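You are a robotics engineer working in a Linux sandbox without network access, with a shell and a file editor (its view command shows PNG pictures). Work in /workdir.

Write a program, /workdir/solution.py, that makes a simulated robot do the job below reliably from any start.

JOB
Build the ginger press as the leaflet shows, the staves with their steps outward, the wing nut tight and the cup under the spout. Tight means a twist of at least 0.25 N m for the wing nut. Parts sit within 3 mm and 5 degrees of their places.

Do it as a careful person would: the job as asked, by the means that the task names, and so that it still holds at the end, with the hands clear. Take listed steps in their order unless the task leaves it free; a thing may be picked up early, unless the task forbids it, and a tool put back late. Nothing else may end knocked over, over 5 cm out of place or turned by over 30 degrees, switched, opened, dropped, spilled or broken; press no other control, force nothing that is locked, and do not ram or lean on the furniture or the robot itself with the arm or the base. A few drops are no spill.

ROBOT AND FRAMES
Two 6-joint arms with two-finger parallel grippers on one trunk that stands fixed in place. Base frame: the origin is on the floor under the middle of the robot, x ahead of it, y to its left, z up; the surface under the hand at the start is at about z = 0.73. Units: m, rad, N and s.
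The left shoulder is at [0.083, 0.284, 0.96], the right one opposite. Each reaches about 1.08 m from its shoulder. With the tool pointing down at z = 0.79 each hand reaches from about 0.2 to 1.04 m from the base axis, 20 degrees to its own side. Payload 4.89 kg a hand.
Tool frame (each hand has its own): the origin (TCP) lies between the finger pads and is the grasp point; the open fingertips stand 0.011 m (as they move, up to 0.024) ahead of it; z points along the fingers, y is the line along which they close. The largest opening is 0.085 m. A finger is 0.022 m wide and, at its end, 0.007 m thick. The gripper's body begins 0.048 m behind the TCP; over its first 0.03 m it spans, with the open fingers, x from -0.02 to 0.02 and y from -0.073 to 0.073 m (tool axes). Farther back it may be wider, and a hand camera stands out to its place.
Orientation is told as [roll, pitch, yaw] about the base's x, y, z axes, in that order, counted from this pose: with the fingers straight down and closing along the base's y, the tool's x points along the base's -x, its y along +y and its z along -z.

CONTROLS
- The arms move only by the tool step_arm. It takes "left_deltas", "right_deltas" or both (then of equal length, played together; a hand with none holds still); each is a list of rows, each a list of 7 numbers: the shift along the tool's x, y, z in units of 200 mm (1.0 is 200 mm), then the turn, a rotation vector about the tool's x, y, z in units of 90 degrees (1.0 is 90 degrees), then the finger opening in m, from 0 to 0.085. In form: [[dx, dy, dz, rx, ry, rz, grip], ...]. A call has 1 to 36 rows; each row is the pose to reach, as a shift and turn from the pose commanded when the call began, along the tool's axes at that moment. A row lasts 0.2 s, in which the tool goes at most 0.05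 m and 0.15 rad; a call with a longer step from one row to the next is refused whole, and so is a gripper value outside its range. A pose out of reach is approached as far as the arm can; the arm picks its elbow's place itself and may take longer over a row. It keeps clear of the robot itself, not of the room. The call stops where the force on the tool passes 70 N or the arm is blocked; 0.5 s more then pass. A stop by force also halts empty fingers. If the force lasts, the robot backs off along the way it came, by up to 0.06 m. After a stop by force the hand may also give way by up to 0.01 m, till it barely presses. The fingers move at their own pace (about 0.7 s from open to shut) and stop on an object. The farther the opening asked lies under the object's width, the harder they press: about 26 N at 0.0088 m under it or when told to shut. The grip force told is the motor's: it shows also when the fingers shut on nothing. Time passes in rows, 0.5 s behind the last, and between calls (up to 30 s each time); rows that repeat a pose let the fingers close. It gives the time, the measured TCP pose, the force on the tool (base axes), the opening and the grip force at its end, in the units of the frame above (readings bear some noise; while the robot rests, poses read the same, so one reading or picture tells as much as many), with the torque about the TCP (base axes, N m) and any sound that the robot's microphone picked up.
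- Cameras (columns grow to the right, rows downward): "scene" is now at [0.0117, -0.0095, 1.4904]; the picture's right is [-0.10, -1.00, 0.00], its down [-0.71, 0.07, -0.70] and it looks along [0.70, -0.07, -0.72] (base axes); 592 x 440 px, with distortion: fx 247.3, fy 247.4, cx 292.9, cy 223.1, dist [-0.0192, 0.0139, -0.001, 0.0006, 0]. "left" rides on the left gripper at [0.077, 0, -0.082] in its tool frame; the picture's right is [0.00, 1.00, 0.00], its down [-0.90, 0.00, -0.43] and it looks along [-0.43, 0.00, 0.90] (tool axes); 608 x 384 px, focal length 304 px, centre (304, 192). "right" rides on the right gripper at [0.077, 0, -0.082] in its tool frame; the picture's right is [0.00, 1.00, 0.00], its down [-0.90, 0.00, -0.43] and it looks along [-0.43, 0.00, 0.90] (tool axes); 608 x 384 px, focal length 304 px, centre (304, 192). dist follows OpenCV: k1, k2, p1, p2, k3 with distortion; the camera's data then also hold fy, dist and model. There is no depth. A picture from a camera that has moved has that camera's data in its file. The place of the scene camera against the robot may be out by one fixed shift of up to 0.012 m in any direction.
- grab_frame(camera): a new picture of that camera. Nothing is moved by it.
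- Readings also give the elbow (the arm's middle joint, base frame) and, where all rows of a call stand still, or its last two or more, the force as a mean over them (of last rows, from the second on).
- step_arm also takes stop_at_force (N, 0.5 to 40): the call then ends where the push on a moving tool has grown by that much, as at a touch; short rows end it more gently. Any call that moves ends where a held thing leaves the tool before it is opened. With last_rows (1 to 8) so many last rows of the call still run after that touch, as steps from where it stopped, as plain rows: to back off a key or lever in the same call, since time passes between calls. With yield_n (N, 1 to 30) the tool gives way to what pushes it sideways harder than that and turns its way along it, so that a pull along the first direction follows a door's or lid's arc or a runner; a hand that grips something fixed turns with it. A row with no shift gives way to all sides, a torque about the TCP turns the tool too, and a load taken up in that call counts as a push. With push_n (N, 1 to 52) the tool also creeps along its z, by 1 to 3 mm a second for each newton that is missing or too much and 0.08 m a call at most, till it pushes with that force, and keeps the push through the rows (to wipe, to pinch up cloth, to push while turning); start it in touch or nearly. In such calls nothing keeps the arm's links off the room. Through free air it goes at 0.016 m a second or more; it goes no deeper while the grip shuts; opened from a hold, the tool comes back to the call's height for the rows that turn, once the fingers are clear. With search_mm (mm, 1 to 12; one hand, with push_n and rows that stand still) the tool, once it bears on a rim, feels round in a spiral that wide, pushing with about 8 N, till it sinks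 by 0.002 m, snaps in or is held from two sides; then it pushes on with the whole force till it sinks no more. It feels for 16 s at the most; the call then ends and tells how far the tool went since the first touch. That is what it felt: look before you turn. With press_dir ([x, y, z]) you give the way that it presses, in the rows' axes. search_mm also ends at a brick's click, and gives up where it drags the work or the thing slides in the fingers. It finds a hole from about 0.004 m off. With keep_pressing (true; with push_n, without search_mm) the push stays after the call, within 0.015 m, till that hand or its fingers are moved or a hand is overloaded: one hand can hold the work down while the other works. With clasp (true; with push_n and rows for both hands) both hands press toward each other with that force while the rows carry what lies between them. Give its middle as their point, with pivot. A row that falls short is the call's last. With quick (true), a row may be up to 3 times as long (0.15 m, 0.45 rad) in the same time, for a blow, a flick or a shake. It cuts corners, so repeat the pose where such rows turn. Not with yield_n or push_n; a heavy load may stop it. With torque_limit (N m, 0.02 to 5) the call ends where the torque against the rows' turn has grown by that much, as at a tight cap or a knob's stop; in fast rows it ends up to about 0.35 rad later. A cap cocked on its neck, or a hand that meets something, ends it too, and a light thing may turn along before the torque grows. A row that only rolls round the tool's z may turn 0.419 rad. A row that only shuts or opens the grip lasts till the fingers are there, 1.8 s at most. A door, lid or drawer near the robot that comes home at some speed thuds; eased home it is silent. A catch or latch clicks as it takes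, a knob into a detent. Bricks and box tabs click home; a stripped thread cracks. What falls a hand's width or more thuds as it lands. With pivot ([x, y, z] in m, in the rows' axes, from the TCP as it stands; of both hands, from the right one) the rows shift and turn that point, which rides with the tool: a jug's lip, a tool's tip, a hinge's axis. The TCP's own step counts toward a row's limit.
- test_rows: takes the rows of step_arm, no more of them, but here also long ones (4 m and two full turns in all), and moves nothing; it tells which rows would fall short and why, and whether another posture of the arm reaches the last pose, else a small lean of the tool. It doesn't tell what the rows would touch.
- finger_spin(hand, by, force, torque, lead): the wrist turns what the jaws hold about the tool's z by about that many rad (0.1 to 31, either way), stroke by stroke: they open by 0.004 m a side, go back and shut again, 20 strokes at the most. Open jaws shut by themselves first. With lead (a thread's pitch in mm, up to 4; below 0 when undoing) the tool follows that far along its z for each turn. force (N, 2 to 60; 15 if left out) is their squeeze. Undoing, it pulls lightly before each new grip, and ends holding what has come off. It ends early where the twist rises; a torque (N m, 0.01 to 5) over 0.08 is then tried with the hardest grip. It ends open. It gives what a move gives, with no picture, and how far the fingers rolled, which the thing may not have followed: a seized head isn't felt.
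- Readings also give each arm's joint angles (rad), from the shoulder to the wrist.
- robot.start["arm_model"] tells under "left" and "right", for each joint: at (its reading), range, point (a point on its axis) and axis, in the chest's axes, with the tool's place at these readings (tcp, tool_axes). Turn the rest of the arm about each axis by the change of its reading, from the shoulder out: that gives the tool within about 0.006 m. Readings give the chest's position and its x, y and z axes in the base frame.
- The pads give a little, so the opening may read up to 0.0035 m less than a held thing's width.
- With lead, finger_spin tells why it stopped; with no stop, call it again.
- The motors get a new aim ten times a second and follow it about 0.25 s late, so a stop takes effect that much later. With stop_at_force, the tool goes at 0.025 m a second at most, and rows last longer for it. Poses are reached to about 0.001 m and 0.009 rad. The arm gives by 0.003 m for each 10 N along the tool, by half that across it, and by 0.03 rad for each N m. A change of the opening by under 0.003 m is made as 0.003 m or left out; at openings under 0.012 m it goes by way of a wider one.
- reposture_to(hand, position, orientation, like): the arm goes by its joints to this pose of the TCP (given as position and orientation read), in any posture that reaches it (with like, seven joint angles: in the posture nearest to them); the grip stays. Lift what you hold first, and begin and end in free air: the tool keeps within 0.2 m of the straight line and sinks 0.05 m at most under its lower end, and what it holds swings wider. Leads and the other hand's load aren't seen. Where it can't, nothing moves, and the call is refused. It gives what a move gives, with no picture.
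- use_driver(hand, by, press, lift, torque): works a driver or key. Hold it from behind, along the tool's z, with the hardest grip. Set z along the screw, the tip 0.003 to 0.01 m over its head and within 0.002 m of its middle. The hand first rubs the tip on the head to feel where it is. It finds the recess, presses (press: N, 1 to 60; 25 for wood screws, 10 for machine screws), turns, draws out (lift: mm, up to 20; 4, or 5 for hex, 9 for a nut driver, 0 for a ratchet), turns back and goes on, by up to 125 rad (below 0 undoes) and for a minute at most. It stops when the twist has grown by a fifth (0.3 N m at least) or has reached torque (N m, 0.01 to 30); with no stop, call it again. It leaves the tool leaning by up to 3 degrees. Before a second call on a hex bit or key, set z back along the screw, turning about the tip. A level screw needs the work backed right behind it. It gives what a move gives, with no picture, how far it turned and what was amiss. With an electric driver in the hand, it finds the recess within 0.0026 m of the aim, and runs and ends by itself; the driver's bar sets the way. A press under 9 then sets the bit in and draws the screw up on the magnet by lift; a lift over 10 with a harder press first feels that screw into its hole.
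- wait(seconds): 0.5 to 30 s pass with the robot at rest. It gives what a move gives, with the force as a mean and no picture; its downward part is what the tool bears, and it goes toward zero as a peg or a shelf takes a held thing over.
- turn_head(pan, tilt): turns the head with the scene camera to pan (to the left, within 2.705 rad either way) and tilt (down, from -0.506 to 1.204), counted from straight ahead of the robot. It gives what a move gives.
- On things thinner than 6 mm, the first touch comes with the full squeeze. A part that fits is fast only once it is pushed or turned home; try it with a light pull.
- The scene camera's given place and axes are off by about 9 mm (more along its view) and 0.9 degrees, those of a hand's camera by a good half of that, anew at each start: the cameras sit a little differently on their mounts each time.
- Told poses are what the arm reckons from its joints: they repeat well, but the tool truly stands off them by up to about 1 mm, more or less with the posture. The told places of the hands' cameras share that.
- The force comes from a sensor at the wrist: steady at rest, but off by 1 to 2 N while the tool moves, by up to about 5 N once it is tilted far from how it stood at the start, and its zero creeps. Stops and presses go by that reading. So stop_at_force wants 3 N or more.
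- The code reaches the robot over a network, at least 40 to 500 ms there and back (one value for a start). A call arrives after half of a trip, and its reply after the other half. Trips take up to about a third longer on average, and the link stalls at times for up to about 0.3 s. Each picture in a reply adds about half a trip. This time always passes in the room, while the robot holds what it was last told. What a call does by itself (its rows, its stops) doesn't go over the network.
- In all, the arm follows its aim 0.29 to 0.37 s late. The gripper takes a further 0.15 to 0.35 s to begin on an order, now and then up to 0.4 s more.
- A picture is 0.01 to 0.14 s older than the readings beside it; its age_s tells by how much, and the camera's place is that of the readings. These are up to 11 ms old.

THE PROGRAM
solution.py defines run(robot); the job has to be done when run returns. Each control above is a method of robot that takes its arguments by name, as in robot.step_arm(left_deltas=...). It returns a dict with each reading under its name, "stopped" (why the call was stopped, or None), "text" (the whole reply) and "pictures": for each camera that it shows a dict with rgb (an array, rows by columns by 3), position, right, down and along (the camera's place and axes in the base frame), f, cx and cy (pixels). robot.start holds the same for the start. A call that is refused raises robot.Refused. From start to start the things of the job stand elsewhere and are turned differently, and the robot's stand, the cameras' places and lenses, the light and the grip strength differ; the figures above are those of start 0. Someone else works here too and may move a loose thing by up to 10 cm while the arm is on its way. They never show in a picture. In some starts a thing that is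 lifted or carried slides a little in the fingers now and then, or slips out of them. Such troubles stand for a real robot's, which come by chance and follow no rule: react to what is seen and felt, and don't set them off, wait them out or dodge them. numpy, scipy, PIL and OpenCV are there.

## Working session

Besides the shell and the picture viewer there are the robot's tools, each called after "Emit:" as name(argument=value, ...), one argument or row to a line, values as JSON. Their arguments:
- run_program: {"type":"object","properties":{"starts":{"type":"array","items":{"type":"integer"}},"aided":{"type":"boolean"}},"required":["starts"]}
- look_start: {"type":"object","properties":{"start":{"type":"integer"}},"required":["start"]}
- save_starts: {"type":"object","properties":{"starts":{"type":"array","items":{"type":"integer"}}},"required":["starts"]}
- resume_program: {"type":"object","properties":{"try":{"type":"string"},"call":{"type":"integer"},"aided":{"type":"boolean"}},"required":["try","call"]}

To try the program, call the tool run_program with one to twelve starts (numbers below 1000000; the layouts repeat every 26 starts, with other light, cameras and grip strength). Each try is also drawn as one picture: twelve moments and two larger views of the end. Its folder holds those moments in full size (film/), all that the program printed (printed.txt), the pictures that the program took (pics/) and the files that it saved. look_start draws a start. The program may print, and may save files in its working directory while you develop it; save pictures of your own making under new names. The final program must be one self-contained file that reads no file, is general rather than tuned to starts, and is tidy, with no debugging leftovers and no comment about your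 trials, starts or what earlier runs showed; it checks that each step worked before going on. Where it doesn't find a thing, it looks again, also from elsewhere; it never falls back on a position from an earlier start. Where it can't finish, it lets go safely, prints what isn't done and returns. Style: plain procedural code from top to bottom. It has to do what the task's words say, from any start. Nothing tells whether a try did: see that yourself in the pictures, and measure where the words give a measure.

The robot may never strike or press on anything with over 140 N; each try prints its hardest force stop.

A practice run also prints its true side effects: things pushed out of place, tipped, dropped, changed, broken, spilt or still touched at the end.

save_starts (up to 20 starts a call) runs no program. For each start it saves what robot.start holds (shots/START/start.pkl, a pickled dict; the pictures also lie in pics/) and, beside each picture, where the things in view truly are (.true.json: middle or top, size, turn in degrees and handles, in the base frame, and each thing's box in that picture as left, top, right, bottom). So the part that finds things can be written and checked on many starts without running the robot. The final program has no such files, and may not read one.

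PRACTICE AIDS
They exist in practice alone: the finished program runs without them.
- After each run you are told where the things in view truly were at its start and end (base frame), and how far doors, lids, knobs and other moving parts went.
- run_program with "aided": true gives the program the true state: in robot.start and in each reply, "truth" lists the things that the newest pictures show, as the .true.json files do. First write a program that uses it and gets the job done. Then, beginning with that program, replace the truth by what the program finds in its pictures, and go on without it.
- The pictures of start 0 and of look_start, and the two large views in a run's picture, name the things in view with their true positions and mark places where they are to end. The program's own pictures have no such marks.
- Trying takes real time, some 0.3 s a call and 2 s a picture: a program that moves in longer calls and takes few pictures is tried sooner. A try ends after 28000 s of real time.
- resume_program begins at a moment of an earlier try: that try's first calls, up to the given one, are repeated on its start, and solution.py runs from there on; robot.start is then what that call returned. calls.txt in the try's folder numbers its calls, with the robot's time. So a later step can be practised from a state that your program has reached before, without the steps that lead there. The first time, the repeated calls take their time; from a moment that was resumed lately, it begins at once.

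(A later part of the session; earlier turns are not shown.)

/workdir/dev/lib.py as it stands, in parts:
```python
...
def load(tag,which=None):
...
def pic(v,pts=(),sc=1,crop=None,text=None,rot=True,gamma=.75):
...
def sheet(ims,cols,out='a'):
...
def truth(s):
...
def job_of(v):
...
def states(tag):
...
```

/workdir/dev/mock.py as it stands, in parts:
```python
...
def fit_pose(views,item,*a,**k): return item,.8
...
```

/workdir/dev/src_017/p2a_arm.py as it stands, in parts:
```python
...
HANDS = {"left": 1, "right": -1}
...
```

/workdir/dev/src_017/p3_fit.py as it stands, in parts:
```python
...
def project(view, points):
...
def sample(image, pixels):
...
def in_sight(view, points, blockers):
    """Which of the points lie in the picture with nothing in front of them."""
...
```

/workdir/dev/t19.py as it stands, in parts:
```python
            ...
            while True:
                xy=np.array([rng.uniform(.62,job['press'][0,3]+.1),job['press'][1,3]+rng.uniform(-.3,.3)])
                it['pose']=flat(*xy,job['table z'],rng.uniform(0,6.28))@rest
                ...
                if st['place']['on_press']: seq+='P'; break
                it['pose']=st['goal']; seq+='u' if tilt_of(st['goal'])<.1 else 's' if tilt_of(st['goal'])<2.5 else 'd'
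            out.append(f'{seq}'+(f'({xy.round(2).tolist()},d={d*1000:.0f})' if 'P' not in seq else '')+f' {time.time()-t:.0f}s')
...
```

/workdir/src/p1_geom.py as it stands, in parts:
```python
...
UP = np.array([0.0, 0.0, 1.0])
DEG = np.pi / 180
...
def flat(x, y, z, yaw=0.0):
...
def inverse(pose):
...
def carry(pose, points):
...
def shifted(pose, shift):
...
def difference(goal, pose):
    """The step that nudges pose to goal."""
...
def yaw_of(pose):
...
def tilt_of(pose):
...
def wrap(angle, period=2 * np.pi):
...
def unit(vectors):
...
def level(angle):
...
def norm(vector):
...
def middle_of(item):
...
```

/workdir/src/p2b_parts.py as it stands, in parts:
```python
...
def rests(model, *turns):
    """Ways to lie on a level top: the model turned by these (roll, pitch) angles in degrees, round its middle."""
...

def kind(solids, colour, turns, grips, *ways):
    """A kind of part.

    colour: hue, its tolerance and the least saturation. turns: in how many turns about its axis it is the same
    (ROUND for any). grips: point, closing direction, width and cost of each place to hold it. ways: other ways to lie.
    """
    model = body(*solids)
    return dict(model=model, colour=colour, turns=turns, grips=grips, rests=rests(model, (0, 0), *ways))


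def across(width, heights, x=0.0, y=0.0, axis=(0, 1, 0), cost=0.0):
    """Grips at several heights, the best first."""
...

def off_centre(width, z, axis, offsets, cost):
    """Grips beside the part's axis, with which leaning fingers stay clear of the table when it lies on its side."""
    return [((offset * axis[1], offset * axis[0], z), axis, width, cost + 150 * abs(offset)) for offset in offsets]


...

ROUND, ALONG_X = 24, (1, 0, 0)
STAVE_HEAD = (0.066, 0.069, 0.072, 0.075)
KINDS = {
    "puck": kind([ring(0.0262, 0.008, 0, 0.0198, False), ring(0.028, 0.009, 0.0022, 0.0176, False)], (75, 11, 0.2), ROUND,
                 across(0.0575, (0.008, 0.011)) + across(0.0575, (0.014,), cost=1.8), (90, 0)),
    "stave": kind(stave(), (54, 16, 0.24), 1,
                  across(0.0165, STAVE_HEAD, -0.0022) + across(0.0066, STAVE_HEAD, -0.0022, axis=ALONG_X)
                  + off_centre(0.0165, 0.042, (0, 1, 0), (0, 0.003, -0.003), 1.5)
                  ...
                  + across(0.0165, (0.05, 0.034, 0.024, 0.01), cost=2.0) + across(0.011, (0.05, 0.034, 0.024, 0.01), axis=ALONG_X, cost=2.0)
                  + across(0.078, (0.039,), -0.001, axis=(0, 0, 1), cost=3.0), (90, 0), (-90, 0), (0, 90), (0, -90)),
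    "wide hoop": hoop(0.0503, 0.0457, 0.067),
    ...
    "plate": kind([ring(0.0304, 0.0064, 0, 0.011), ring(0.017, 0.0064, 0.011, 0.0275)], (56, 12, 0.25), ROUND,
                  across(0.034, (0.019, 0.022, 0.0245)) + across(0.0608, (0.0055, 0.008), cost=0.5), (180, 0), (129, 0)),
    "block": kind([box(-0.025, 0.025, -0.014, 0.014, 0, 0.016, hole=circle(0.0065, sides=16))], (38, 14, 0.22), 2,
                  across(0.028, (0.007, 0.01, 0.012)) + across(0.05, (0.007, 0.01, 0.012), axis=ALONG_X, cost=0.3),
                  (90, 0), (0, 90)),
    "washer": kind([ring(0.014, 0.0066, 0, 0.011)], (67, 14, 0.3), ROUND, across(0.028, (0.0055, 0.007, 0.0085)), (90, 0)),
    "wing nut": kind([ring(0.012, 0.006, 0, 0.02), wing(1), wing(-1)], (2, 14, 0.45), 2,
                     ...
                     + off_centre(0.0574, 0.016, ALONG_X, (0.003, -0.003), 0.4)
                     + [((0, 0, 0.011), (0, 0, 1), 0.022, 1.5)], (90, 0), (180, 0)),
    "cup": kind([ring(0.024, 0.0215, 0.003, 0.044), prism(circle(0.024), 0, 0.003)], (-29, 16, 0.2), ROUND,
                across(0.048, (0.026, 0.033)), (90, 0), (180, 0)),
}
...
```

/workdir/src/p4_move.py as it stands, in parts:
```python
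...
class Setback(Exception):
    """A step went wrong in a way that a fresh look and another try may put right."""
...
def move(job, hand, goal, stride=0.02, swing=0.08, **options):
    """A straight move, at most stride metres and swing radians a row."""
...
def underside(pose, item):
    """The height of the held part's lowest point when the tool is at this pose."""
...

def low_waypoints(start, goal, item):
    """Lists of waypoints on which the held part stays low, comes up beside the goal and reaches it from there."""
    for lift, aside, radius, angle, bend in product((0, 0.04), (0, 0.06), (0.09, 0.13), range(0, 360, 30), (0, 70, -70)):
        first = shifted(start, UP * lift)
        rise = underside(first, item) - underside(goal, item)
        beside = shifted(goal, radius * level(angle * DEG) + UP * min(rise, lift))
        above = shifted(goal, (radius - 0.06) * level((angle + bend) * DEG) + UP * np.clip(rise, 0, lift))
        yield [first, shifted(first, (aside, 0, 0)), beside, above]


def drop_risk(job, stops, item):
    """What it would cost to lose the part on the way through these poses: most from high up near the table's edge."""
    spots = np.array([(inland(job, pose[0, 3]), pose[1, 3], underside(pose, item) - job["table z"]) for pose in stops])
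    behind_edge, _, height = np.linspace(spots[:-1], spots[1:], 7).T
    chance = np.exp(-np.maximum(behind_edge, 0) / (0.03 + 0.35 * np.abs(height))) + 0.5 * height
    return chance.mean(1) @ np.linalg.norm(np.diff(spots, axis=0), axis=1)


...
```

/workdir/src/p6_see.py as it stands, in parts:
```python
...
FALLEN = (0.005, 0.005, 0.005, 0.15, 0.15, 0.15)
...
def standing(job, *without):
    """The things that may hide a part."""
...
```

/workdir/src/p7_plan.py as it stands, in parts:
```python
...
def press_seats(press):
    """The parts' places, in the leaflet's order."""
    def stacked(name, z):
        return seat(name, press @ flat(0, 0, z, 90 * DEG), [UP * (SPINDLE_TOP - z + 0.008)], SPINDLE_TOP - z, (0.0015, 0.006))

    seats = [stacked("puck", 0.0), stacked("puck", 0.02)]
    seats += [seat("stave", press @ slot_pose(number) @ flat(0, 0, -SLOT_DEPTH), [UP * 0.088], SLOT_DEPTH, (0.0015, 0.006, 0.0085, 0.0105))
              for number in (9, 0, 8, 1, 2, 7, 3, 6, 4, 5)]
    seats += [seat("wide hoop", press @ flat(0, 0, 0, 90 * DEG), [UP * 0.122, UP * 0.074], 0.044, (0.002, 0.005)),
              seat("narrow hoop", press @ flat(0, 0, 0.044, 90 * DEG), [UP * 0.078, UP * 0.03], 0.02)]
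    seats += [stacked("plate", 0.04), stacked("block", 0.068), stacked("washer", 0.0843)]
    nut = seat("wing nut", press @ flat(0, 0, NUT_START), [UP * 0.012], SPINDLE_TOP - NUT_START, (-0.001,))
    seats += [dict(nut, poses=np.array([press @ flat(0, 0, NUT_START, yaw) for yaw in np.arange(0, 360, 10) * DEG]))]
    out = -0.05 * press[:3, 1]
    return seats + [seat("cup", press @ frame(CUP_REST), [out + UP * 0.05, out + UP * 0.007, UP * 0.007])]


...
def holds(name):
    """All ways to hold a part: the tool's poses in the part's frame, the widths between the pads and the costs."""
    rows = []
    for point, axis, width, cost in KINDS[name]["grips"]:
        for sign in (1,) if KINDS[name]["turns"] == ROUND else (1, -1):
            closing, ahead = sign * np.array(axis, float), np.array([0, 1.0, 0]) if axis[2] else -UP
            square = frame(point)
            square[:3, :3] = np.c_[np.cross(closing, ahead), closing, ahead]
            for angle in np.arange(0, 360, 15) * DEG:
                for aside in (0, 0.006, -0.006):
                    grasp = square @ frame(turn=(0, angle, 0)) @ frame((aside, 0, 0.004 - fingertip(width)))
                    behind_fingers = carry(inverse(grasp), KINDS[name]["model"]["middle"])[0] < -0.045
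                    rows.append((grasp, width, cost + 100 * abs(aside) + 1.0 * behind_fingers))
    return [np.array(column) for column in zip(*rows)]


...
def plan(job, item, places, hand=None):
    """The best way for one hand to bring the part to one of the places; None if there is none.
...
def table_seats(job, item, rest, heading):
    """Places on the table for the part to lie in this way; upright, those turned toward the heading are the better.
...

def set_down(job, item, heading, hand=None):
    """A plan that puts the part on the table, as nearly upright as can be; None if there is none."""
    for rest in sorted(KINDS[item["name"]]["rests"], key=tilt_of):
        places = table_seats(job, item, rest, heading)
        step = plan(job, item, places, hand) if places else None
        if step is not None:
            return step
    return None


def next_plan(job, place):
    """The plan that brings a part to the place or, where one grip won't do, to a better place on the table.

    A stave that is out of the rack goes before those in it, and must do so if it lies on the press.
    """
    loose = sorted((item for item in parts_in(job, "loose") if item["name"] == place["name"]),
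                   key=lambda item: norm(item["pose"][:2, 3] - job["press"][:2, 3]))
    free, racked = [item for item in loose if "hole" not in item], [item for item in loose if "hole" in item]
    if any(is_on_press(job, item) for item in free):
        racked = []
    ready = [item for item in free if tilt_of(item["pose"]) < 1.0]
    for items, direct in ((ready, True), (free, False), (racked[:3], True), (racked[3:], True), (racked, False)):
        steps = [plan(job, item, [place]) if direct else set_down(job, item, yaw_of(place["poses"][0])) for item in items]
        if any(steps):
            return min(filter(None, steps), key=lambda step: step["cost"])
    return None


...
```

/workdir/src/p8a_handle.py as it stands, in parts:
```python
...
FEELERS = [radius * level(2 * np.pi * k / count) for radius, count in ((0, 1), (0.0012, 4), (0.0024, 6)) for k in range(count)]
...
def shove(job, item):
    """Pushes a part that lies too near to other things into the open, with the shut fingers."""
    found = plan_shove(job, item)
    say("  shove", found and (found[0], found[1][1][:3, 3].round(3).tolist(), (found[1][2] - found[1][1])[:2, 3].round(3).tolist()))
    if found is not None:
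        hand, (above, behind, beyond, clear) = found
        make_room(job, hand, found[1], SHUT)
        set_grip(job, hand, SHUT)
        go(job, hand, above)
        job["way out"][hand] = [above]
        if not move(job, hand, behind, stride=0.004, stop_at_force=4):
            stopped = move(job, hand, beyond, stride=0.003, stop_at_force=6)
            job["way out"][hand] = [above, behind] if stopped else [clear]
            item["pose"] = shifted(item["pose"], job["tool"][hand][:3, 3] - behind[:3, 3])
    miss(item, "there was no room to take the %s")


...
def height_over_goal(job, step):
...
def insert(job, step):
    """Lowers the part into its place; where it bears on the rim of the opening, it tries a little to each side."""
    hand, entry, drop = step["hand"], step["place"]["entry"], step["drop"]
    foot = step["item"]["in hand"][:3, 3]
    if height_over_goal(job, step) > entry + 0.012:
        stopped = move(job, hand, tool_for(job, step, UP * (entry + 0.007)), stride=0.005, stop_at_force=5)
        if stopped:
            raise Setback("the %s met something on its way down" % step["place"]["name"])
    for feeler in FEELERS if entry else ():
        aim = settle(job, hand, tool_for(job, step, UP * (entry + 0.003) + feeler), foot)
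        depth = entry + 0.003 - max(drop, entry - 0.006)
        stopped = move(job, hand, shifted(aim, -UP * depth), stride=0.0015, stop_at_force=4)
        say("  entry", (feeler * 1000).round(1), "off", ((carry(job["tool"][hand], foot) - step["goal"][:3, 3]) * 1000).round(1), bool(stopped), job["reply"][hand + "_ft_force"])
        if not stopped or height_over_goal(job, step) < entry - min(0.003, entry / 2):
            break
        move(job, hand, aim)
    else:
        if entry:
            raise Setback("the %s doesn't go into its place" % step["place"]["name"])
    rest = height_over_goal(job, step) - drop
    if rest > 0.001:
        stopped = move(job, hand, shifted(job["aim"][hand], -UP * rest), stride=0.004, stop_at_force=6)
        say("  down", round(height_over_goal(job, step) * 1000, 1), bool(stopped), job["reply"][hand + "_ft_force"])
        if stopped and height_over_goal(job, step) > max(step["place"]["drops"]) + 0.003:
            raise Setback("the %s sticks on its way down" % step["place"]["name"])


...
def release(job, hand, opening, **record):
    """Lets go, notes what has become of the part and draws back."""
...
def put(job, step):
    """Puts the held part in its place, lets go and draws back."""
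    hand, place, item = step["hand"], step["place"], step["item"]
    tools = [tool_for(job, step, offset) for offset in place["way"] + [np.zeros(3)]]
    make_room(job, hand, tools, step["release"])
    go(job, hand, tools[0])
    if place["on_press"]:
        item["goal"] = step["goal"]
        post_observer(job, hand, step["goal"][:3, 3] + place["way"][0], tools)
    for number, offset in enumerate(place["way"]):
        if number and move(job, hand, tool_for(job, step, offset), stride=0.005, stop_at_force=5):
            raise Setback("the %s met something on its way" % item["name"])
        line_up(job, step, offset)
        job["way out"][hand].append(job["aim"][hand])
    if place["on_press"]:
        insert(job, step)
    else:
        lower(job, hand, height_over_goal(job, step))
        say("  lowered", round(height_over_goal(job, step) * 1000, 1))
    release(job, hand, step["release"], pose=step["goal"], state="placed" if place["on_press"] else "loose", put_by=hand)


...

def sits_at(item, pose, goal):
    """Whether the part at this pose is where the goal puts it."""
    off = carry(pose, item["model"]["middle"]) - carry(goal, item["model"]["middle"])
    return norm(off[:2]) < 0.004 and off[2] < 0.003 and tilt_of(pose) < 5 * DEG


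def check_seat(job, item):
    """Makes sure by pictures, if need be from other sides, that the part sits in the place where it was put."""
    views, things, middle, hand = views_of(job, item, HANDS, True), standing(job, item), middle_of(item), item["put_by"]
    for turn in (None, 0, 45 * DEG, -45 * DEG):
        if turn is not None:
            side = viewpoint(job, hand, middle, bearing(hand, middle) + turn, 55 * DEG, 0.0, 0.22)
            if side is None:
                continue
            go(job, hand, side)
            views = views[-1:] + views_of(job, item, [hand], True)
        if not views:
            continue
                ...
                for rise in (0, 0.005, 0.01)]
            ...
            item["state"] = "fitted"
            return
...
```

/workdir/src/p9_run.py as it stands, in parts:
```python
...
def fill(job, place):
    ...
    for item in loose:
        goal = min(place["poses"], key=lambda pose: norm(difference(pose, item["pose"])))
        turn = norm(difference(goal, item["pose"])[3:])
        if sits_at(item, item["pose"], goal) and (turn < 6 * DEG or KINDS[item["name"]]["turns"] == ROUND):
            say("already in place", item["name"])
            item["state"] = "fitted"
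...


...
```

View /workdir/view/a.png

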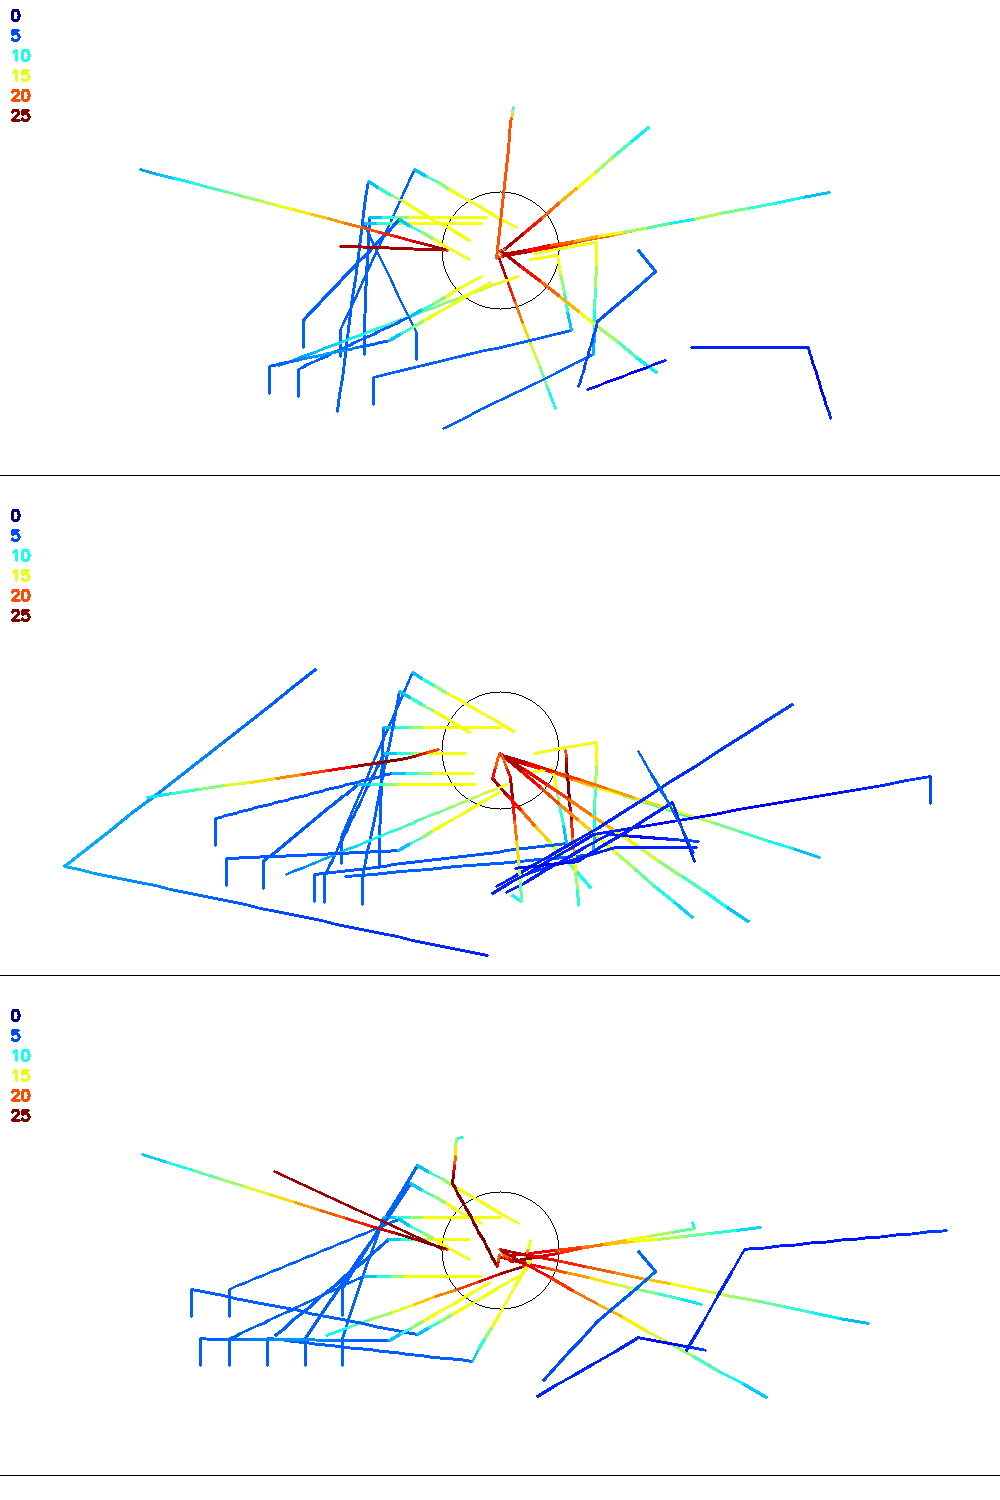

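```bash
cd /workdir && cat > dev/ed.py <<'E'
def sub(p,old,new):
    p='/workdir/'+p; s=open(p).read(); assert s.count(old)==1,(p,old,s.count(old)); open(p,'w').write(s.replace(old,new))
def swap(p,a,b,new):
    p='/workdir/'+p; s=open(p).read(); i=s.index(a); j=s.index(b,i+1) if b else len(s); open(p,'w').write(s[:i]+new+s[j:])
E
python3 - <<'E'
exec(open('/workdir/dev/ed.py').read())
swap('src/p4_move.py','def low_waypoints','def drop_risk','''def low_waypoints(start, goal, item):
    """Lists of waypoints on which the held part stays low, comes up beside the goal and reaches it from there."""
    for lift, aside in product((0, 0.04), (0, 0.06)):
        first = shifted(start, UP * lift)
        rise = min(underside(first, item) - underside(goal, item), lift)
        for radius, angle, bend, higher in product((0.09, 0.13, 0.17), range(0, 360, 30), (0, 70, -70), (0, 0.02)):
            beside = shifted(goal, radius * level(angle * DEG) + UP * rise)
            above = shifted(goal, 0.5 * radius * level((angle + bend) * DEG) + UP * max(rise, higher))
            yield [first, shifted(first, (aside, 0, 0)), beside, above]


''')
# face grips, tipping poses
sub('src/p2b_parts.py','''def kind(solids, colour, turns, grips, *ways):''','''def kind(solids, colour, turns, grips, *ways, tipped=()):''')
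sub('src/p2b_parts.py','''ways: other ways to lie.
    """''','''ways: other ways to lie.
    tipped: ways to set it down from which it falls upright.
    """''')
sub('src/p2b_parts.py','''rests=rests(model, (0, 0), *ways))''','''rests=rests(model, (0, 0), *ways),
                tipped=rests(model, *tipped))''')
sub('src/p2b_parts.py','''ROUND, ALONG_X = 24, (1, 0, 0)''','''ROUND, ALONG_X = 24, (1, 0, 0)''')
sub('src/p2b_parts.py','''def off_centre(''','''def by_faces(height, cost):
    """The grip on the underside and the top, for a part that doesn't stand on them."""
    return [((0, 0, height / 2), (0, 0, 1), height, cost)]


def off_centre(''')
sub('src/p2b_parts.py','''across(0.0575, (0.014,), cost=1.8), (90, 0)),''','''across(0.0575, (0.014,), cost=1.8) + by_faces(0.0198, 1.5),
                 (90, 0), tipped=[(45, 0)]),''')
sub('src/p2b_parts.py','''+ across(0.078, (0.039,), -0.001, axis=(0, 0, 1), cost=3.0), (90''','''+ by_faces(0.078, 3.0), (90''')
sub('src/p2b_parts.py','''across(0.0608, (0.0055, 0.008), cost=0.5), (180, 0), (129, 0)),''','''across(0.0608, (0.0055, 0.008), cost=0.5) + by_faces(0.0275, 2.0),
                  (180, 0), (129, 0), tipped=[(35, 0), (58, 0)]),''')
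sub('src/p2b_parts.py','''axis=ALONG_X, cost=0.3),
                  (90, 0), (0, 90)),''','''axis=ALONG_X, cost=0.3)
                  + by_faces(0.016, 1.5), (90, 0), (0, 90), tipped=[(40, 0)]),''')
sub('src/p2b_parts.py','''ROUND, across(0.028, (0.0055, 0.007, 0.0085)), (90, 0)),''','''ROUND,
                   across(0.028, (0.0055, 0.007, 0.0085)) + by_faces(0.011, 1.5), (90, 0), tipped=[(45, 0)]),''')
sub('src/p2b_parts.py','''+ [((0, 0, 0.011), (0, 0, 1), 0.022, 1.5)], (90''','''+ by_faces(0.022, 1.5), (90''')
sub('src/p2b_parts.py','''across(0.048, (0.026, 0.033)), (90, 0), (180, 0)),''','''across(0.048, (0.026, 0.033)) + by_faces(0.044, 2.0), (90, 0), (180, 0), tipped=[(30, 0)]),''')
sub('src/p7_plan.py','''if KINDS[name]["turns"] == ROUND else (1, -1):''','''if KINDS[name]["turns"] == ROUND and not axis[2] else (1, -1):''')
swap('src/p7_plan.py','def set_down','def next_plan','''def set_down(job, item, heading, hand=None):
    """A plan that puts the part on the table, as nearly upright as can be; None if there is none."""
    sort = KINDS[item["name"]]
    for rest in sorted(sort["rests"] + sort["tipped"], key=tilt_of):
        places = table_seats(job, item, rest, heading)
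        step = plan(job, item, places, hand) if places else None
        if step is not None:
            return dict(step, topples=any(rest is pose for pose in sort["tipped"]))
    return None


''')
sub('src/p7_plan.py','''[out + UP * 0.05, out + UP * 0.007, UP * 0.007])]''','''[out + UP * 0.05, out + UP * 0.007, UP * 0.007], 0.0035)]''')
sub('src/p8a_handle.py','''    release(job, hand, step["release"], pose=step["goal"], state="placed" if place["on_press"] else "loose", put_by=hand)''','''    state = "placed" if place["on_press"] else "lost" if step["topples"] else "loose"
    release(job, hand, step["release"], pose=step["goal"], state=state, put_by=hand)''')
sub('src/p8a_handle.py','''    for feeler in FEELERS if entry else ():''','''    rim = entry - min(0.003, entry / 2)
    for feeler in FEELERS:''')
sub('src/p8a_handle.py','''        if not stopped or height_over_goal(job, step) < entry - min(0.003, entry / 2):
            break
        move(job, hand, aim)
    else:
        if entry:
            raise Setback("the %s doesn't go into its place" % step["place"]["name"])''','''        if not stopped or height_over_goal(job, step) < rim:
            break
        rim = max(rim, height_over_goal(job, step) - 0.0025)
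        move(job, hand, aim)
    else:
        raise Setback("the %s doesn't go into its place" % step["place"]["name"])''')
E
sed -n '/^def insert/,/^def lower/p' src/p8a_handle.py; grep -n "drops\|drop\b" src/p7_plan.py | head -20; grep -h -A3 "^  entry" runs/019_start*/out.txt | grep "entry" | grep True | cut -c1-90 | head -50
```

```text
def insert(job, step):
    """Lowers the part into its place; where it bears on the rim of the opening, it tries a little to each side."""
    hand, entry, drop = step["hand"], step["place"]["entry"], step["drop"]
    foot = step["item"]["in hand"][:3, 3]
    if height_over_goal(job, step) > entry + 0.012:
        stopped = move(job, hand, tool_for(job, step, UP * (entry + 0.007)), stride=0.005, stop_at_force=5)
        if stopped:
            raise Setback("the %s met something on its way down" % step["place"]["name"])
    rim = entry - min(0.003, entry / 2)
    for feeler in FEELERS:
        aim = settle(job, hand, tool_for(job, step, UP * (entry + 0.003) + feeler), foot)
        depth = entry + 0.003 - max(drop, entry - 0.006)
        stopped = move(job, hand, shifted(aim, -UP * depth), stride=0.0015, stop_at_force=4)
        say("  entry", (feeler * 1000).round(1), "off", ((carry(job["tool"][hand], foot) - step["goal"][:3, 3]) * 1000).round(1), bool(stopped), job["reply"][hand + "_ft_force"])
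        if not stopped or height_over_goal(job, step) < rim:
            break
        rim = max(rim, height_over_goal(job, step) - 0.0025)
        move(job, hand, aim)
    else:
        raise Setback("the %s doesn't go into its place" % step["place"]["name"])
    rest = height_over_goal(job, step) - drop
    if rest > 0.001:
        stopped = move(job, hand, shifted(job["aim"][hand], -UP * rest), stride=0.004, stop_at_force=6)
        say("  down", round(height_over_goal(job, step) * 1000, 1), bool(stopped), job["reply"][hand + "_ft_force"])
        if stopped and height_over_goal(job, step) > max(step["place"]["drops"]) + 0.003:
            raise Setback("the %s sticks on its way down" % step["place"]["name"])


def lower(job, hand, height):
15:def seat(name, pose, way, entry=0.0, drops=(0.0015,), on_press=True):
19:    enters a narrow opening. drops: heights over it from which the part may be let go.
22:                drops=drops, on_press=on_press)
119:    for drop in place["drops"]:
120:        way = [UP * drop] + place["way"][::-1]
123:            cost += 40 * drop
127:                    best = (cost, (drop, opening))
179:    cost, column, ((row, (drop, release)), *taking) = found
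182:                drop=drop, release=release)
213:            places.append(dict(seat(item["name"], flat(*spot, heading + yaw) @ rest, [UP * 0.04], drops=(0.0,), on_press=False),
  entry [0.0, 0.0, 0.0] off [0.1, 0.6, 11.1] True [0.0, -0.5, 0.6]
  entry [1.2, 0.0, 0.0] off [1.4, 0.2, 11.8] True [-0.6, 1.5, 1.3]
  entry [0.0, 0.0, 0.0] off [0.0, -0.1, 40.3] True [0.2, 0.0, -0.4]
  entry [1.2, 0.0, 0.0] off [0.8, 0.1, 40.9] True [0.6, 0.9, 1.0]
  entry [0.0, 1.2, 0.0] off [0.0, 0.6, 41.0] True [1.2, 0.5, -0.7]
  entry [-1.2, 0.0, 0.0] off [-0.9, -0.3, 40.3] True [1.9, 0.7, -1.1]
  entry [0.0, 0.0, 0.0] off [0.2, 0.3, 0.8] True [0.7, 0.1, -0.1]
  entry [0.0, 0.0, 0.0] off [-0.3, 0.4, 10.4] True [-1.9, 0.9, -0.6]
  entry [0.0, 0.0, 0.0] off [0.0, -0.3, 13.0] True [-0.7, 0.0, -1.3]
  entry [1.2, 0.0, 0.0] off [0.8, 0.2, 13.0] True [-1.2, 0.1, -1.5]
  entry [0.0, 0.0, 0.0] off [-0.7, -0.5, 2.0] True [-2.5, -0.9, -2.6]
  entry [1.2, 0.0, 0.0] off [-0.9, -0.6, 2.1] True [-0.7, 0.7, 0.9]
  entry [0.0, 1.2, 0.0] off [-0.1, 0.9, 4.9] True [-0.6, -1.5, 0.6]
  entry [-1.2, 0.0, 0.0] off [-0.8, -0.2, 2.1] True [0.2, -0.2, 1.5]
  entry [-0.0, -1.2, 0.0] off [-0.1, -0.8, 2.7] True [-0.5, -0.3, 1.6]
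  entry [2.4, 0.0, 0.0] off [2.4, -0.6, 5.6] True [-0.1, -0.8, 1.6]
  entry [1.2, 2.1, 0.0] off [1.6, 2.0, 5.8] True [0.6, -0.5, 1.7]
  entry [-1.2, 2.1, 0.0] off [-1.3, 2.0, 5.8] True [0.4, 0.0, 1.2]
  entry [-2.4, 0.0, 0.0] off [-1.4, 0.0, 4.8] True [1.9, -0.5, 0.4]
  entry [-1.2, -2.1, 0.0] off [-0.8, -1.5, 4.6] True [0.4, -0.1, 0.6]
  entry [1.2, -2.1, 0.0] off [0.1, -0.6, 3.2] True [-2.1, 2.2, -0.6]
  entry [0.0, 0.0, 0.0] off [-0.6, -0.6, 1.3] True [-0.6, -0.8, 1.6]
  entry [0.0, 0.0, 0.0] off [0.5, 0.1, 11.3] True [0.1, -0.5, 0.2]
  entry [1.2, 0.0, 0.0] off [1.0, -0.1, 11.9] True [-0.1, -1.1, 1.2]
  entry [0.0, 1.2, 0.0] off [0.2, 0.7, 11.9] True [0.1, -0.9, 1.0]
  entry [0.0, 0.0, 0.0] off [-0.1, 0.3, 0.3] True [0.0, -0.2, 1.1]
  entry [0.0, 0.0, 0.0] off [-0.1, 0.0, 11.5] True [-0.8, 0.4, -0.9]
  entry [1.2, 0.0, 0.0] off [0.8, 0.1, 11.5] True [-0.9, 1.0, -0.5]
  entry [0.0, 1.2, 0.0] off [-0.1, 0.5, 11.9] True [0.2, -0.4, 0.3]
  entry [-1.2, 0.0, 0.0] off [-0.7, 0.1, 10.8] True [-0.6, 0.3, -1.1]
  entry [0.0, 0.0, 0.0] off [0.5, -0.1, 12.6] True [-0.9, -0.5, 1.4]
  entry [0.0, 0.0, 0.0] off [-0.4, 0.0, 4.3] True [-0.7, 0.5, -0.6]
  entry [1.2, 0.0, 0.0] off [1.6, 0.0, 5.0] True [0.5, 0.8, -0.2]
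  entry [0.0, 1.2, 0.0] off [0.1, 1.1, 5.1] True [0.8, 0.6, 0.2]
  entry [-1.2, 0.0, 0.0] off [-1.2, -0.5, 1.3] True [0.5, 0.3, -0.5]
```

```bash
cd /workdir && grep -h "^  entry\|^  down\|^  seated\|t=" runs/019_start*/out.txt runs/017_start{3,14}/out.txt | awk '/t=/{if(f)print b; b=substr($0,1,22); f=0; next} /entry/{match($0,/off \[[^]]*\] (True|False)/); b=b" | "substr($0,RSTART+4,RLENGTH-4); if(/True/)f=1} /down/{b=b" | "$1" "$2" "$3; if(/True/)f=1} /seated/{b=b" | "substr($0,9,50)}' | cut -c1-260 | grep -v "^wing nut\|^cup"
```

```text
stave t=306 call 127 p | [0.1, 0.6, 11.1] True | [1.4, 0.2, 11.8] True | [0.5, 1.2, 8.1] False | down 1.6 False |  2 [0.73, 0.72, 0.64] [-0.1, -0.6, -1.3] [-0.6, -0
block t=1169 call 515  | [0.0, -0.1, 40.3] True | [0.8, 0.1, 40.9] True | [0.0, 0.6, 41.0] True | [-0.9, -0.3, 40.3] True | [-0.1, -1.1, 35.8] False | down 1.4 False |  2 [0.71, 0.72, 0.44] [0.2, 0.5, -0.4] [-0.4, 0.1,
stave t=372 call 155 p | [-0.3, 0.4, 10.4] True | down 9.8 True |  2 [0.82, 0.78, 0.66] [-0.1, -0.1, -1.3] [0.0, 0.1
stave t=673 call 289 p | [0.0, -0.3, 13.0] True | [0.8, 0.2, 13.0] True | [0.0, 0.6, 10.9] False |  2 [0.87, 0.86, 0.78] [-0.0, -0.3, -1.1] [-0.5, 0.
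stave t=247 call 94 pr | [0.5, 0.1, 11.3] True | [1.0, -0.1, 11.9] True | [0.2, 0.7, 11.9] True | [-0.8, -0.3, 8.3] False | down 0.6 False |  2 [0.52, 0.43, 0.35] [-0.2, 0.5, -0.9] [0.3, -1.0
stave t=271 call 107 p | [-0.1, 0.0, 11.5] True | [0.8, 0.1, 11.5] True | [-0.1, 0.5, 11.9] True | [-0.7, 0.1, 10.8] True | down 7.2 False |  2 [0.8, 0.75, 0.71] [0.2, -0.2, -1.3] [-0.6, -1.1
stave t=559 call 259 p | [0.5, -0.1, 12.6] True | [0.8, 0.3, 8.1] False | down 1.2 False |  2 [0.77, 0.76, 0.63] [0.3, -0.1, -0.6] [0.3, -0.3
stave t=284 call 117 p | [0.7, 0.0, 12.9] True | [0.9, -0.2, 12.6] True | [0.7, 0.7, 9.1] False |  2 [0.75, 0.73, 0.57] [0.3, 0.2, -1.4] [-0.0, 0.0,
stave t=462 call 208 p | [0.4, -0.2, 12.2] True | [0.9, 0.1, 13.0] True | [-0.1, 0.9, 8.1] False | down 1.5 False |  2 [0.83, 0.83, 0.69] [-0.1, 0.5, -1.2] [-0.1, -0.
stave t=728 call 333 p | down 4.4 True
block t=1047 call 480  | [0.6, -0.2, 38.0] True | down 2.6 False |  2 [0.59, 0.61, 0.6] [0.3, -0.1, 0.2] [-0.2, -0.5,
stave t=804 call 314 p | [0.6, 0.1, 13.2] True | [1.1, 0.2, 13.5] True | [0.6, 0.8, 11.6] False | down 10.5 False |  2 [0.8, 0.76, 0.62] [-0.1, 0.3, -1.1] [-0.0, -0.4
```

```bash
cd /workdir && python3 - <<'E'
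exec(open('/workdir/dev/ed.py').read())
sub('src/p8a_handle.py','rim = entry - min(0.003, entry / 2)','rim = entry - min(0.004, entry / 2)')
sub('src/p8a_handle.py','max(drop, entry - 0.006)','max(drop, entry - 0.007)')
sub('src/p8a_handle.py','''        if not move(job, hand, behind, stride=0.004, stop_at_force=4):
''','''        move(job, hand, behind, stride=0.004, stop_at_force=4)
        if job["tool"][hand][2, 3] < behind[2, 3] + 0.003:
            beyond = shifted(beyond, UP * max(0.0, job["aim"][hand][2, 3] - behind[2, 3]))
''')
swap('src/p8a_handle.py','def sits_at','def check_seat','''def sits_at(item, pose, goal):
    """Whether the part at this pose is where the goal puts it, and turned as it should be."""
    off = carry(pose, item["model"]["middle"]) - carry(goal, item["model"]["middle"])
    turns = ROUND if item["name"] == "wing nut" else KINDS[item["name"]]["turns"]
    turned = turns != ROUND and abs(wrap(yaw_of(pose) - yaw_of(goal), 2 * np.pi / turns)) > 4.5 * DEG
    return norm(off[:2]) < 0.004 and off[2] < 0.003 and tilt_of(pose) < 5 * DEG and not turned


''')
sub('src/p9_run.py','''        goal = min(place["poses"], key=lambda pose: norm(difference(pose, item["pose"])))
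        turn = norm(difference(goal, item["pose"])[3:])
        if sits_at(item, item["pose"], goal) and (turn < 6 * DEG or KINDS[item["name"]]["turns"] == ROUND):
''','''        if sits_at(item, item["pose"], place["poses"][0]):
''')
sub('dev/t19.py',"""seq+='u' if tilt_of(st['goal'])<.1 else 's' if tilt_of(st['goal'])<2.5 else 'd'""","""seq+='u' if tilt_of(st['goal'])<.1 else 't' if st['topples'] else 's' if tilt_of(st['goal'])<2.5 else 'd'
                if st['topples']: it['pose']=flat(*middle_of(it)[:2],job['table z'],rng.uniform(0,6.28))@KINDS[name]['rests'][0]""")
sub('dev/t19.py',"rng.uniform(.62,","rng.uniform(job['press'][0,3]-.22,")
E
grep -h "seated" runs/019_start*/out.txt | awk '{print $NF}' | tr -d ']' | sort -n | awk '{a[NR]=$1} END{print a[1],a[2],a[3],a[4],a[NR-3],a[NR-2],a[NR-1],a[NR]}'
export OMP_NUM_THREADS=1; (timeout 550 python3 dev/t19.py 019_start2 washer,plate,cup 4 > /tmp/a.txt & timeout 550 python3 dev/t19.py 019_start6 puck,block,plate 4 > /tmp/b.txt; wait); cat /tmp/a.txt /tmp/b.txt
```

```text
-3.1 -2.1 -2.0 -1.5 1.3 2.1 2.4 2.8
019_start2 washer 0 P 1s | P 1s | P 1s | P 2s
019_start2 washer 1 uP 2s | uP 2s | uP 3s | uP 3s
019_start2 plate 0 P 10s | P 8s | P 9s | P 6s
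019_start2 plate 1 stP 31s | stP 29s | stP 30s | stP 32s
019_start2 plate 2 tP 18s | tP 28s | tP 32s | tP 22s
019_start2 cup 0 P 1s | P 0s | P 1s | P 0s
019_start2 cup 1 uP 1s | tP 4s | uP 1s | uP 1s
019_start2 cup 2 suP 3s | suP 3s | suP 3s | suP 3s
019_start6 puck 0 P 2s | P 3s | P 3s | P 1s
019_start6 puck 1 uP 4s | tP 15s | uP 4s | uP 4s
019_start6 block 0 P 0s | P 1s | P 0s | P 0s
019_start6 block 1 uP 2s | uP 2s | tP 3s | uP 2s
019_start6 block 2 uP 2s | uP 2s | uP 1s | stP 8s
019_start6 plate 0 P 8s | P 7s | P 5s | P 8s
019_start6 plate 1 stP 22s | stP 26s | stP 25s | stP 33s
019_start6 plate 2 tP 21s | tP 14s | tP 13s | stP 99s
```

```bash
cd /workdir && grep "^cup" runs/019_start{0,1,2,6}/out.txt | cut -c1-170; cat > /tmp/q.py <<'E'
exec(open('/workdir/dev/lib.py').read())
print([t for t in truth(2) if 'cup' in t['name']][:1])
ims=[]
for tag in ('019_start0','019_start1','019_start2','019_start6'):
    V=load(tag,['cup'])
    for v in (V[0],V[-1]):
        it=[p for p in job_of(v)['parts'] if p['name']=='cup'][0]; print(tag,it['pose'][2,2].round(2),it['state'])
        ims.append(pic(v,sc=1.5,crop=(*project(v,middle_of(it)[None])[0],260,260)))
sheet(ims,4)
E
python3 /tmp/q.py
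```

```text
runs/019_start0/out.txt:cup t=1966 call 907 ('table', [0.661, -0.16, 0.754]) r c=2.59 w=48.0 at [0, 0, 26] lean 45/45 up1 sp 465/96 roll -7/-6 op 66.0 drop 0.0 rel 66.0
runs/019_start0/out.txt:cup t=1992 call 922 ('table', [0.679, -0.06, 0.73]) r c=2.98 w=48.0 at [0, 0, 26] lean 45/45 up1 sp 428/45 roll -12/-20 op 66.0 drop 0.0 rel 66.0
runs/019_start0/out.txt:cup t=2020 call 939 press r c=0.46 w=48.0 at [0, 0, 26] lean 15/15 up0 sp 275/115 roll -4/61 op 66.0 drop 1.5 rel 66.0
runs/019_start1/out.txt:cup t=1793 call 975 ('table', [0.699, -0.081, 0.754]) r c=2.59 w=48.0 at [0, 0, 26] lean 45/45 up1 sp 207/43 roll -5/26 op 66.0 drop 0.0 rel 66.0
runs/019_start1/out.txt:cup t=1827 call 996 ('table', [0.728, -0.02, 0.729]) l c=3.20 w=48.0 at [0, 0, 26] lean 45/45 up0 sp 58/278 roll -71/-5 op 66.0 drop 0.0 rel 66.0
runs/019_start1/out.txt:cup t=1862 call 1013 press r c=0.48 w=48.0 at [0, 0, 26] lean 15/15 up0 sp 211/98 roll -6/69 op 66.0 drop 1.5 rel 66.0
runs/019_start2/out.txt:cup t=1509 call 671 ('table', [0.639, -0.098, 0.754]) r c=2.64 w=48.0 at [0, 0, 26] lean 45/45 up1 sp 230/166 roll -6/51 op 66.0 drop 0.0 rel 66.0
runs/019_start2/out.txt:cup t=1543 call 686 ('table', [0.659, 0.0, 0.73]) r c=2.73 w=48.0 at [0, 0, 26] lean 45/45 up0 sp 341/346 roll -86/5 op 66.0 drop 0.0 rel 66.0
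runs/019_start2/out.txt:cup t=1554 call 689 ('table', [0.659, 0.0, 0.73]) r c=3.04 w=48.0 at [0, 0, 26] lean 45/45 up0 sp 337/346 roll -86/5 op 66.0 drop 0.0 rel 66.0
runs/019_start2/out.txt:cup t=1584 call 706 press r c=0.48 w=48.0 at [0, 0, 26] lean 15/15 up0 sp 261/146 roll 5/69 op 66.0 drop 1.5 rel 66.0
runs/019_start2/out.txt:cup t=1658 call 739 press r c=0.47 w=48.0 at [0, 0, 26] lean 15/15 up0 sp 341/146 roll 0/69 op 66.0 drop 1.5 rel 66.0
runs/019_start6/out.txt:cup t=1554 call 822 ('table', [0.67, -0.071, 0.754]) r c=2.72 w=48.0 at [0, 0, 26] lean 45/45 up0 sp 65/351 roll -32/10 op 66.0 drop 0.0 rel 66.0
runs/019_start6/out.txt:cup t=1584 call 837 ('table', [0.689, -0.18, 0.73]) l c=3.84 w=48.0 at [0, 0, 26] lean 47/45 up0 sp 74/202 roll 28/4 op 66.0 drop 0.0 rel 66.0
runs/019_start6/out.txt:cup t=1618 call 853 press r c=0.48 w=48.0 at [0, 0, 26] lean 15/15 up0 sp 322/98 roll 6/69 op 66.0 drop 1.5 rel 66.0
runs/019_start6/out.txt:cup t=1694 call 888 press r c=0.48 w=48.0 at [0, 0, 26] lean 15/15 up0 sp 267/98 roll -4/69 op 66.0 drop 1.5 rel 66.0
[]
019_start0 -1.0 loose
019_start0 1.0 placed
019_start1 -1.0 loose
019_start1 1.0 placed
019_start2 -1.0 loose
019_start2 1.0 placed
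019_start6 -1.0 loose
019_start6 1.0 placed
```

View /workdir/view/a.png

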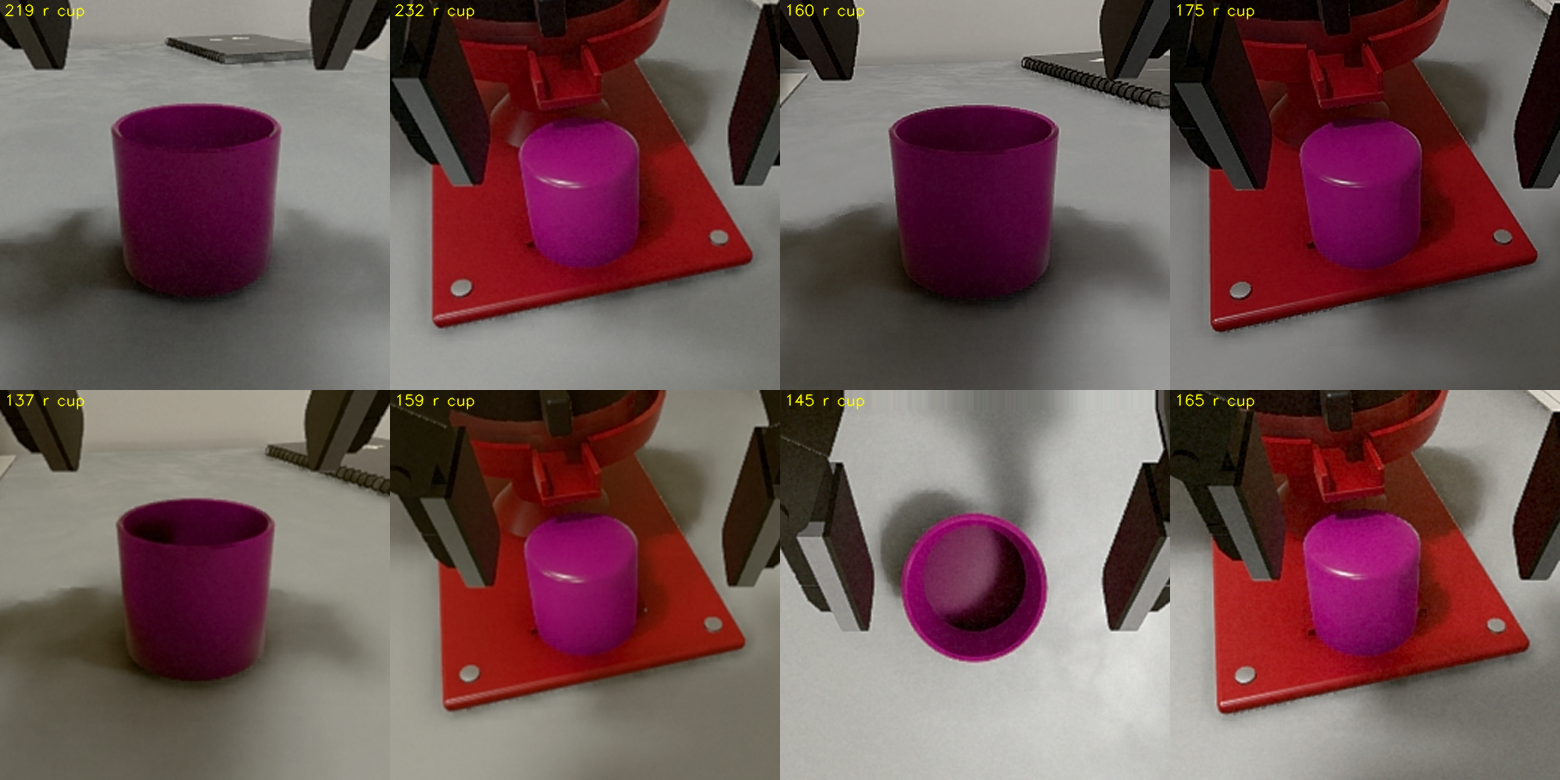

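```bash
cd /workdir
cat > dev/t26.py <<'E'
exec(open('/workdir/dev/lib.py').read())
def feats(v,pose,z,things):
    a=np.arange(36)*10*DEG; c=np.c_[np.cos(a),np.sin(a),0*a]; g=np.log(v['rgb'].max(2)+8)
    R=[.0228,.0195,.016,.012,.007]; P=np.array([carry(pose,c*r+UP*z) for r in R]); ok=in_sight(v,P.reshape(-1,3),things).reshape(5,36)
    if ok.mean()<.6: return None
    S=np.array([sample(g,project(v,p)) for p in P]); d=(S[0]-S[1])[ok[0]&ok[1]]
    inn=S[1:][ok[1:]]
    return np.median(d),np.median(S[0][ok[0]])-np.percentile(inn,25),np.subtract(*np.percentile(inn,[80,20]))
for tag in sys.argv[1:]:
    V=load(tag,['cup','survey']); first=[p for p in states(tag)[0]['parts'] if p['name']=='cup'][0]; rows={'open':[],'closed':[]}
    sign=np.sign(first['pose'][2,2])
    for v in V:
        job=job_of(v); it=[p for p in job['parts'] if p['name']=='cup'][0]
        if v['tag']=='survey': it.update(pose=first['pose'],state='loose')
        if it['state']=='held':
            h=min(HANDS,key=lambda h:norm((v['tool'][h]@it['in hand'])[:3,3]-it['pose'][:3,3])); it['pose']=v['tool'][h]@it['in hand']
        th=standing(job,it) if v['tag']!='survey' else []
        if not in_sight(v,middle_of(it)[None]+[0,0,0],th)[0]: continue
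        it2,sh=fit_pose([v],it,th,FALLEN,KINDS['cup']['colour']); eye=carry(inverse(it2['pose']),v['camera'][:3,3])-(0,0,.022)
        cs=unit(eye)[2]
        if abs(cs)<.3: continue
        f=feats(v,it2['pose'],.044 if cs>0 else 0,th)
        if f: rows['open' if cs*sign>0 else 'closed'].append('%.2f/%.2f:%.2f,%.2f,%.2f'%(norm(eye),abs(cs),*f))
    for k in rows: print(tag,k,' '.join(rows[k]).replace('0.','.'))
E
export OMP_NUM_THREADS=1; python3 dev/t26.py 019_start0 019_start1 019_start2 019_start6 017_start3 017_start14 019_start7 019_start20
```

```text
019_start0 open .38/.99:.43,.91,.84 .41/.84:.62,1.07,.55 .14/.41:.37,.74,.26
019_start0 closed .15/.88:-.04,.04,.24 .13/.99:-.23,-.09,.26 .13/.98:-.18,-.07,.27 .17/.76:-.01,.04,.10 .29/.52:-.11,.51,.60 .13/.59:.02,.40,.38 .31/.64:-.20,.50,.70 .13/.59:.07,.42,.40 .13/.56:.07,.27,.31 .20/.62:-.03,-.05,.16
019_start1 open .59/.48:.49,.95,.47 .35/.96:.40,.34,.11 .42/.91:.44,.64,.24 .14/.42:.28,.57,.25
019_start1 closed .17/.79:-.04,.02,.18 .28/.53:-.10,.54,.75 .13/.59:-.06,.20,.76 .31/.66:-.19,.58,.80 .13/.58:.01,.15,.78 .13/.57:.01,.21,.40 .20/.61:-.06,-.05,.10
019_start2 open .56/.66:.57,.94,.47 .38/1.00:.41,.92,.77 .44/.94:.62,.96,.35 .15/.44:.45,.55,.33
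019_start2 closed .18/.80:-.05,-.01,.09 .29/.50:-.06,.53,.57 .14/.62:.04,.28,.37 .31/.63:-.16,.52,.65 .14/.61:.02,.45,.43 .14/.59:.03,.29,.25 .14/.62:.09,.41,.28 .18/.79:-.04,.00,.11 .29/.50:-.07,.52,.57 .14/.64:.06,.35,.34 .31/.63:-.11,.53,.61 .14/.63:.06,.28,.37 .14/.60:.07,.28,.29 .21/.65:-.03,-.03,.15
019_start6 open .67/.43:.50,.73,.37 .36/.99:.55,1.07,.62 .40/.99:.45,.71,.32 .18/1.00:.56,1.16,1.12 .13/.98:.54,1.18,.72
019_start6 closed .17/.78:-.01,.00,.07 .29/.51:-.09,.66,.82 .14/.61:.02,.28,.66 .31/.60:-.04,.63,.77 .14/.62:.11,.42,.61 .14/.59:.04,.13,.28 .14/.61:.12,.38,.45 .17/.79:-.02,.01,.15 .29/.51:-.10,.67,.79 .14/.62:.04,.44,.63 .31/.59:-.06,.58,.78 .14/.61:.05,.24,.71 .14/.61:.09,.41,.31 .20/.63:-.04,-.04,.12
017_start3 open .47/.80:.55,.97,.39 .40/.95:.47,.91,.65 .36/.94:.72,1.41,.61 .16/.85:.51,1.67,1.16 .29/.55:1.03,1.45,.47 .13/.65:.58,.78,.60 .31/.68:1.12,1.70,.49 .13/.66:.64,.87,.54 .13/.63:.34,.72,.57 .29/.73:.78,1.04,.43 .19/.75:.39,.92,.51
017_start3 closed 
017_start14 open .57/.51:.53,.93,.48 .37/.94:.39,.37,.11 .44/.91:.48,.69,.22 .18/.84:.74,1.48,.86 .28/.53:.94,1.55,.39 .14/.65:.57,.76,.64 .31/.65:1.20,1.72,.51 .14/.65:.71,.76,.56 .14/.65:.71,1.09,.55 .21/.74:.48,.93,.53 .23/.86:.47,.58,.12
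017_start14 closed 
019_start7 open .37/1.00:.59,1.13,.94 .43/.88:.36,.56,.25 .73/.43:.38,.67,.47 .37/1.00:.52,1.07,.87 .43/.91:.54,.72,.24 .73/.41:.40,.71,.41 .37/1.00:.49,1.12,.91 .43/.90:.44,.64,.23 .35/.96:.42,.61,.38 .38/.88:.54,.88,.43 .46/.79:.62,1.06,.75
019_start7 closed 
019_start20 open .36/.98:.64,1.12,.96 .39/.97:.67,.87,.30 .35/.96:.59,1.08,.93 .39/.97:.57,.80,.31 .35/.99:.54,1.10,.96 .39/.97:.61,.85,.31
019_start20 closed 
```

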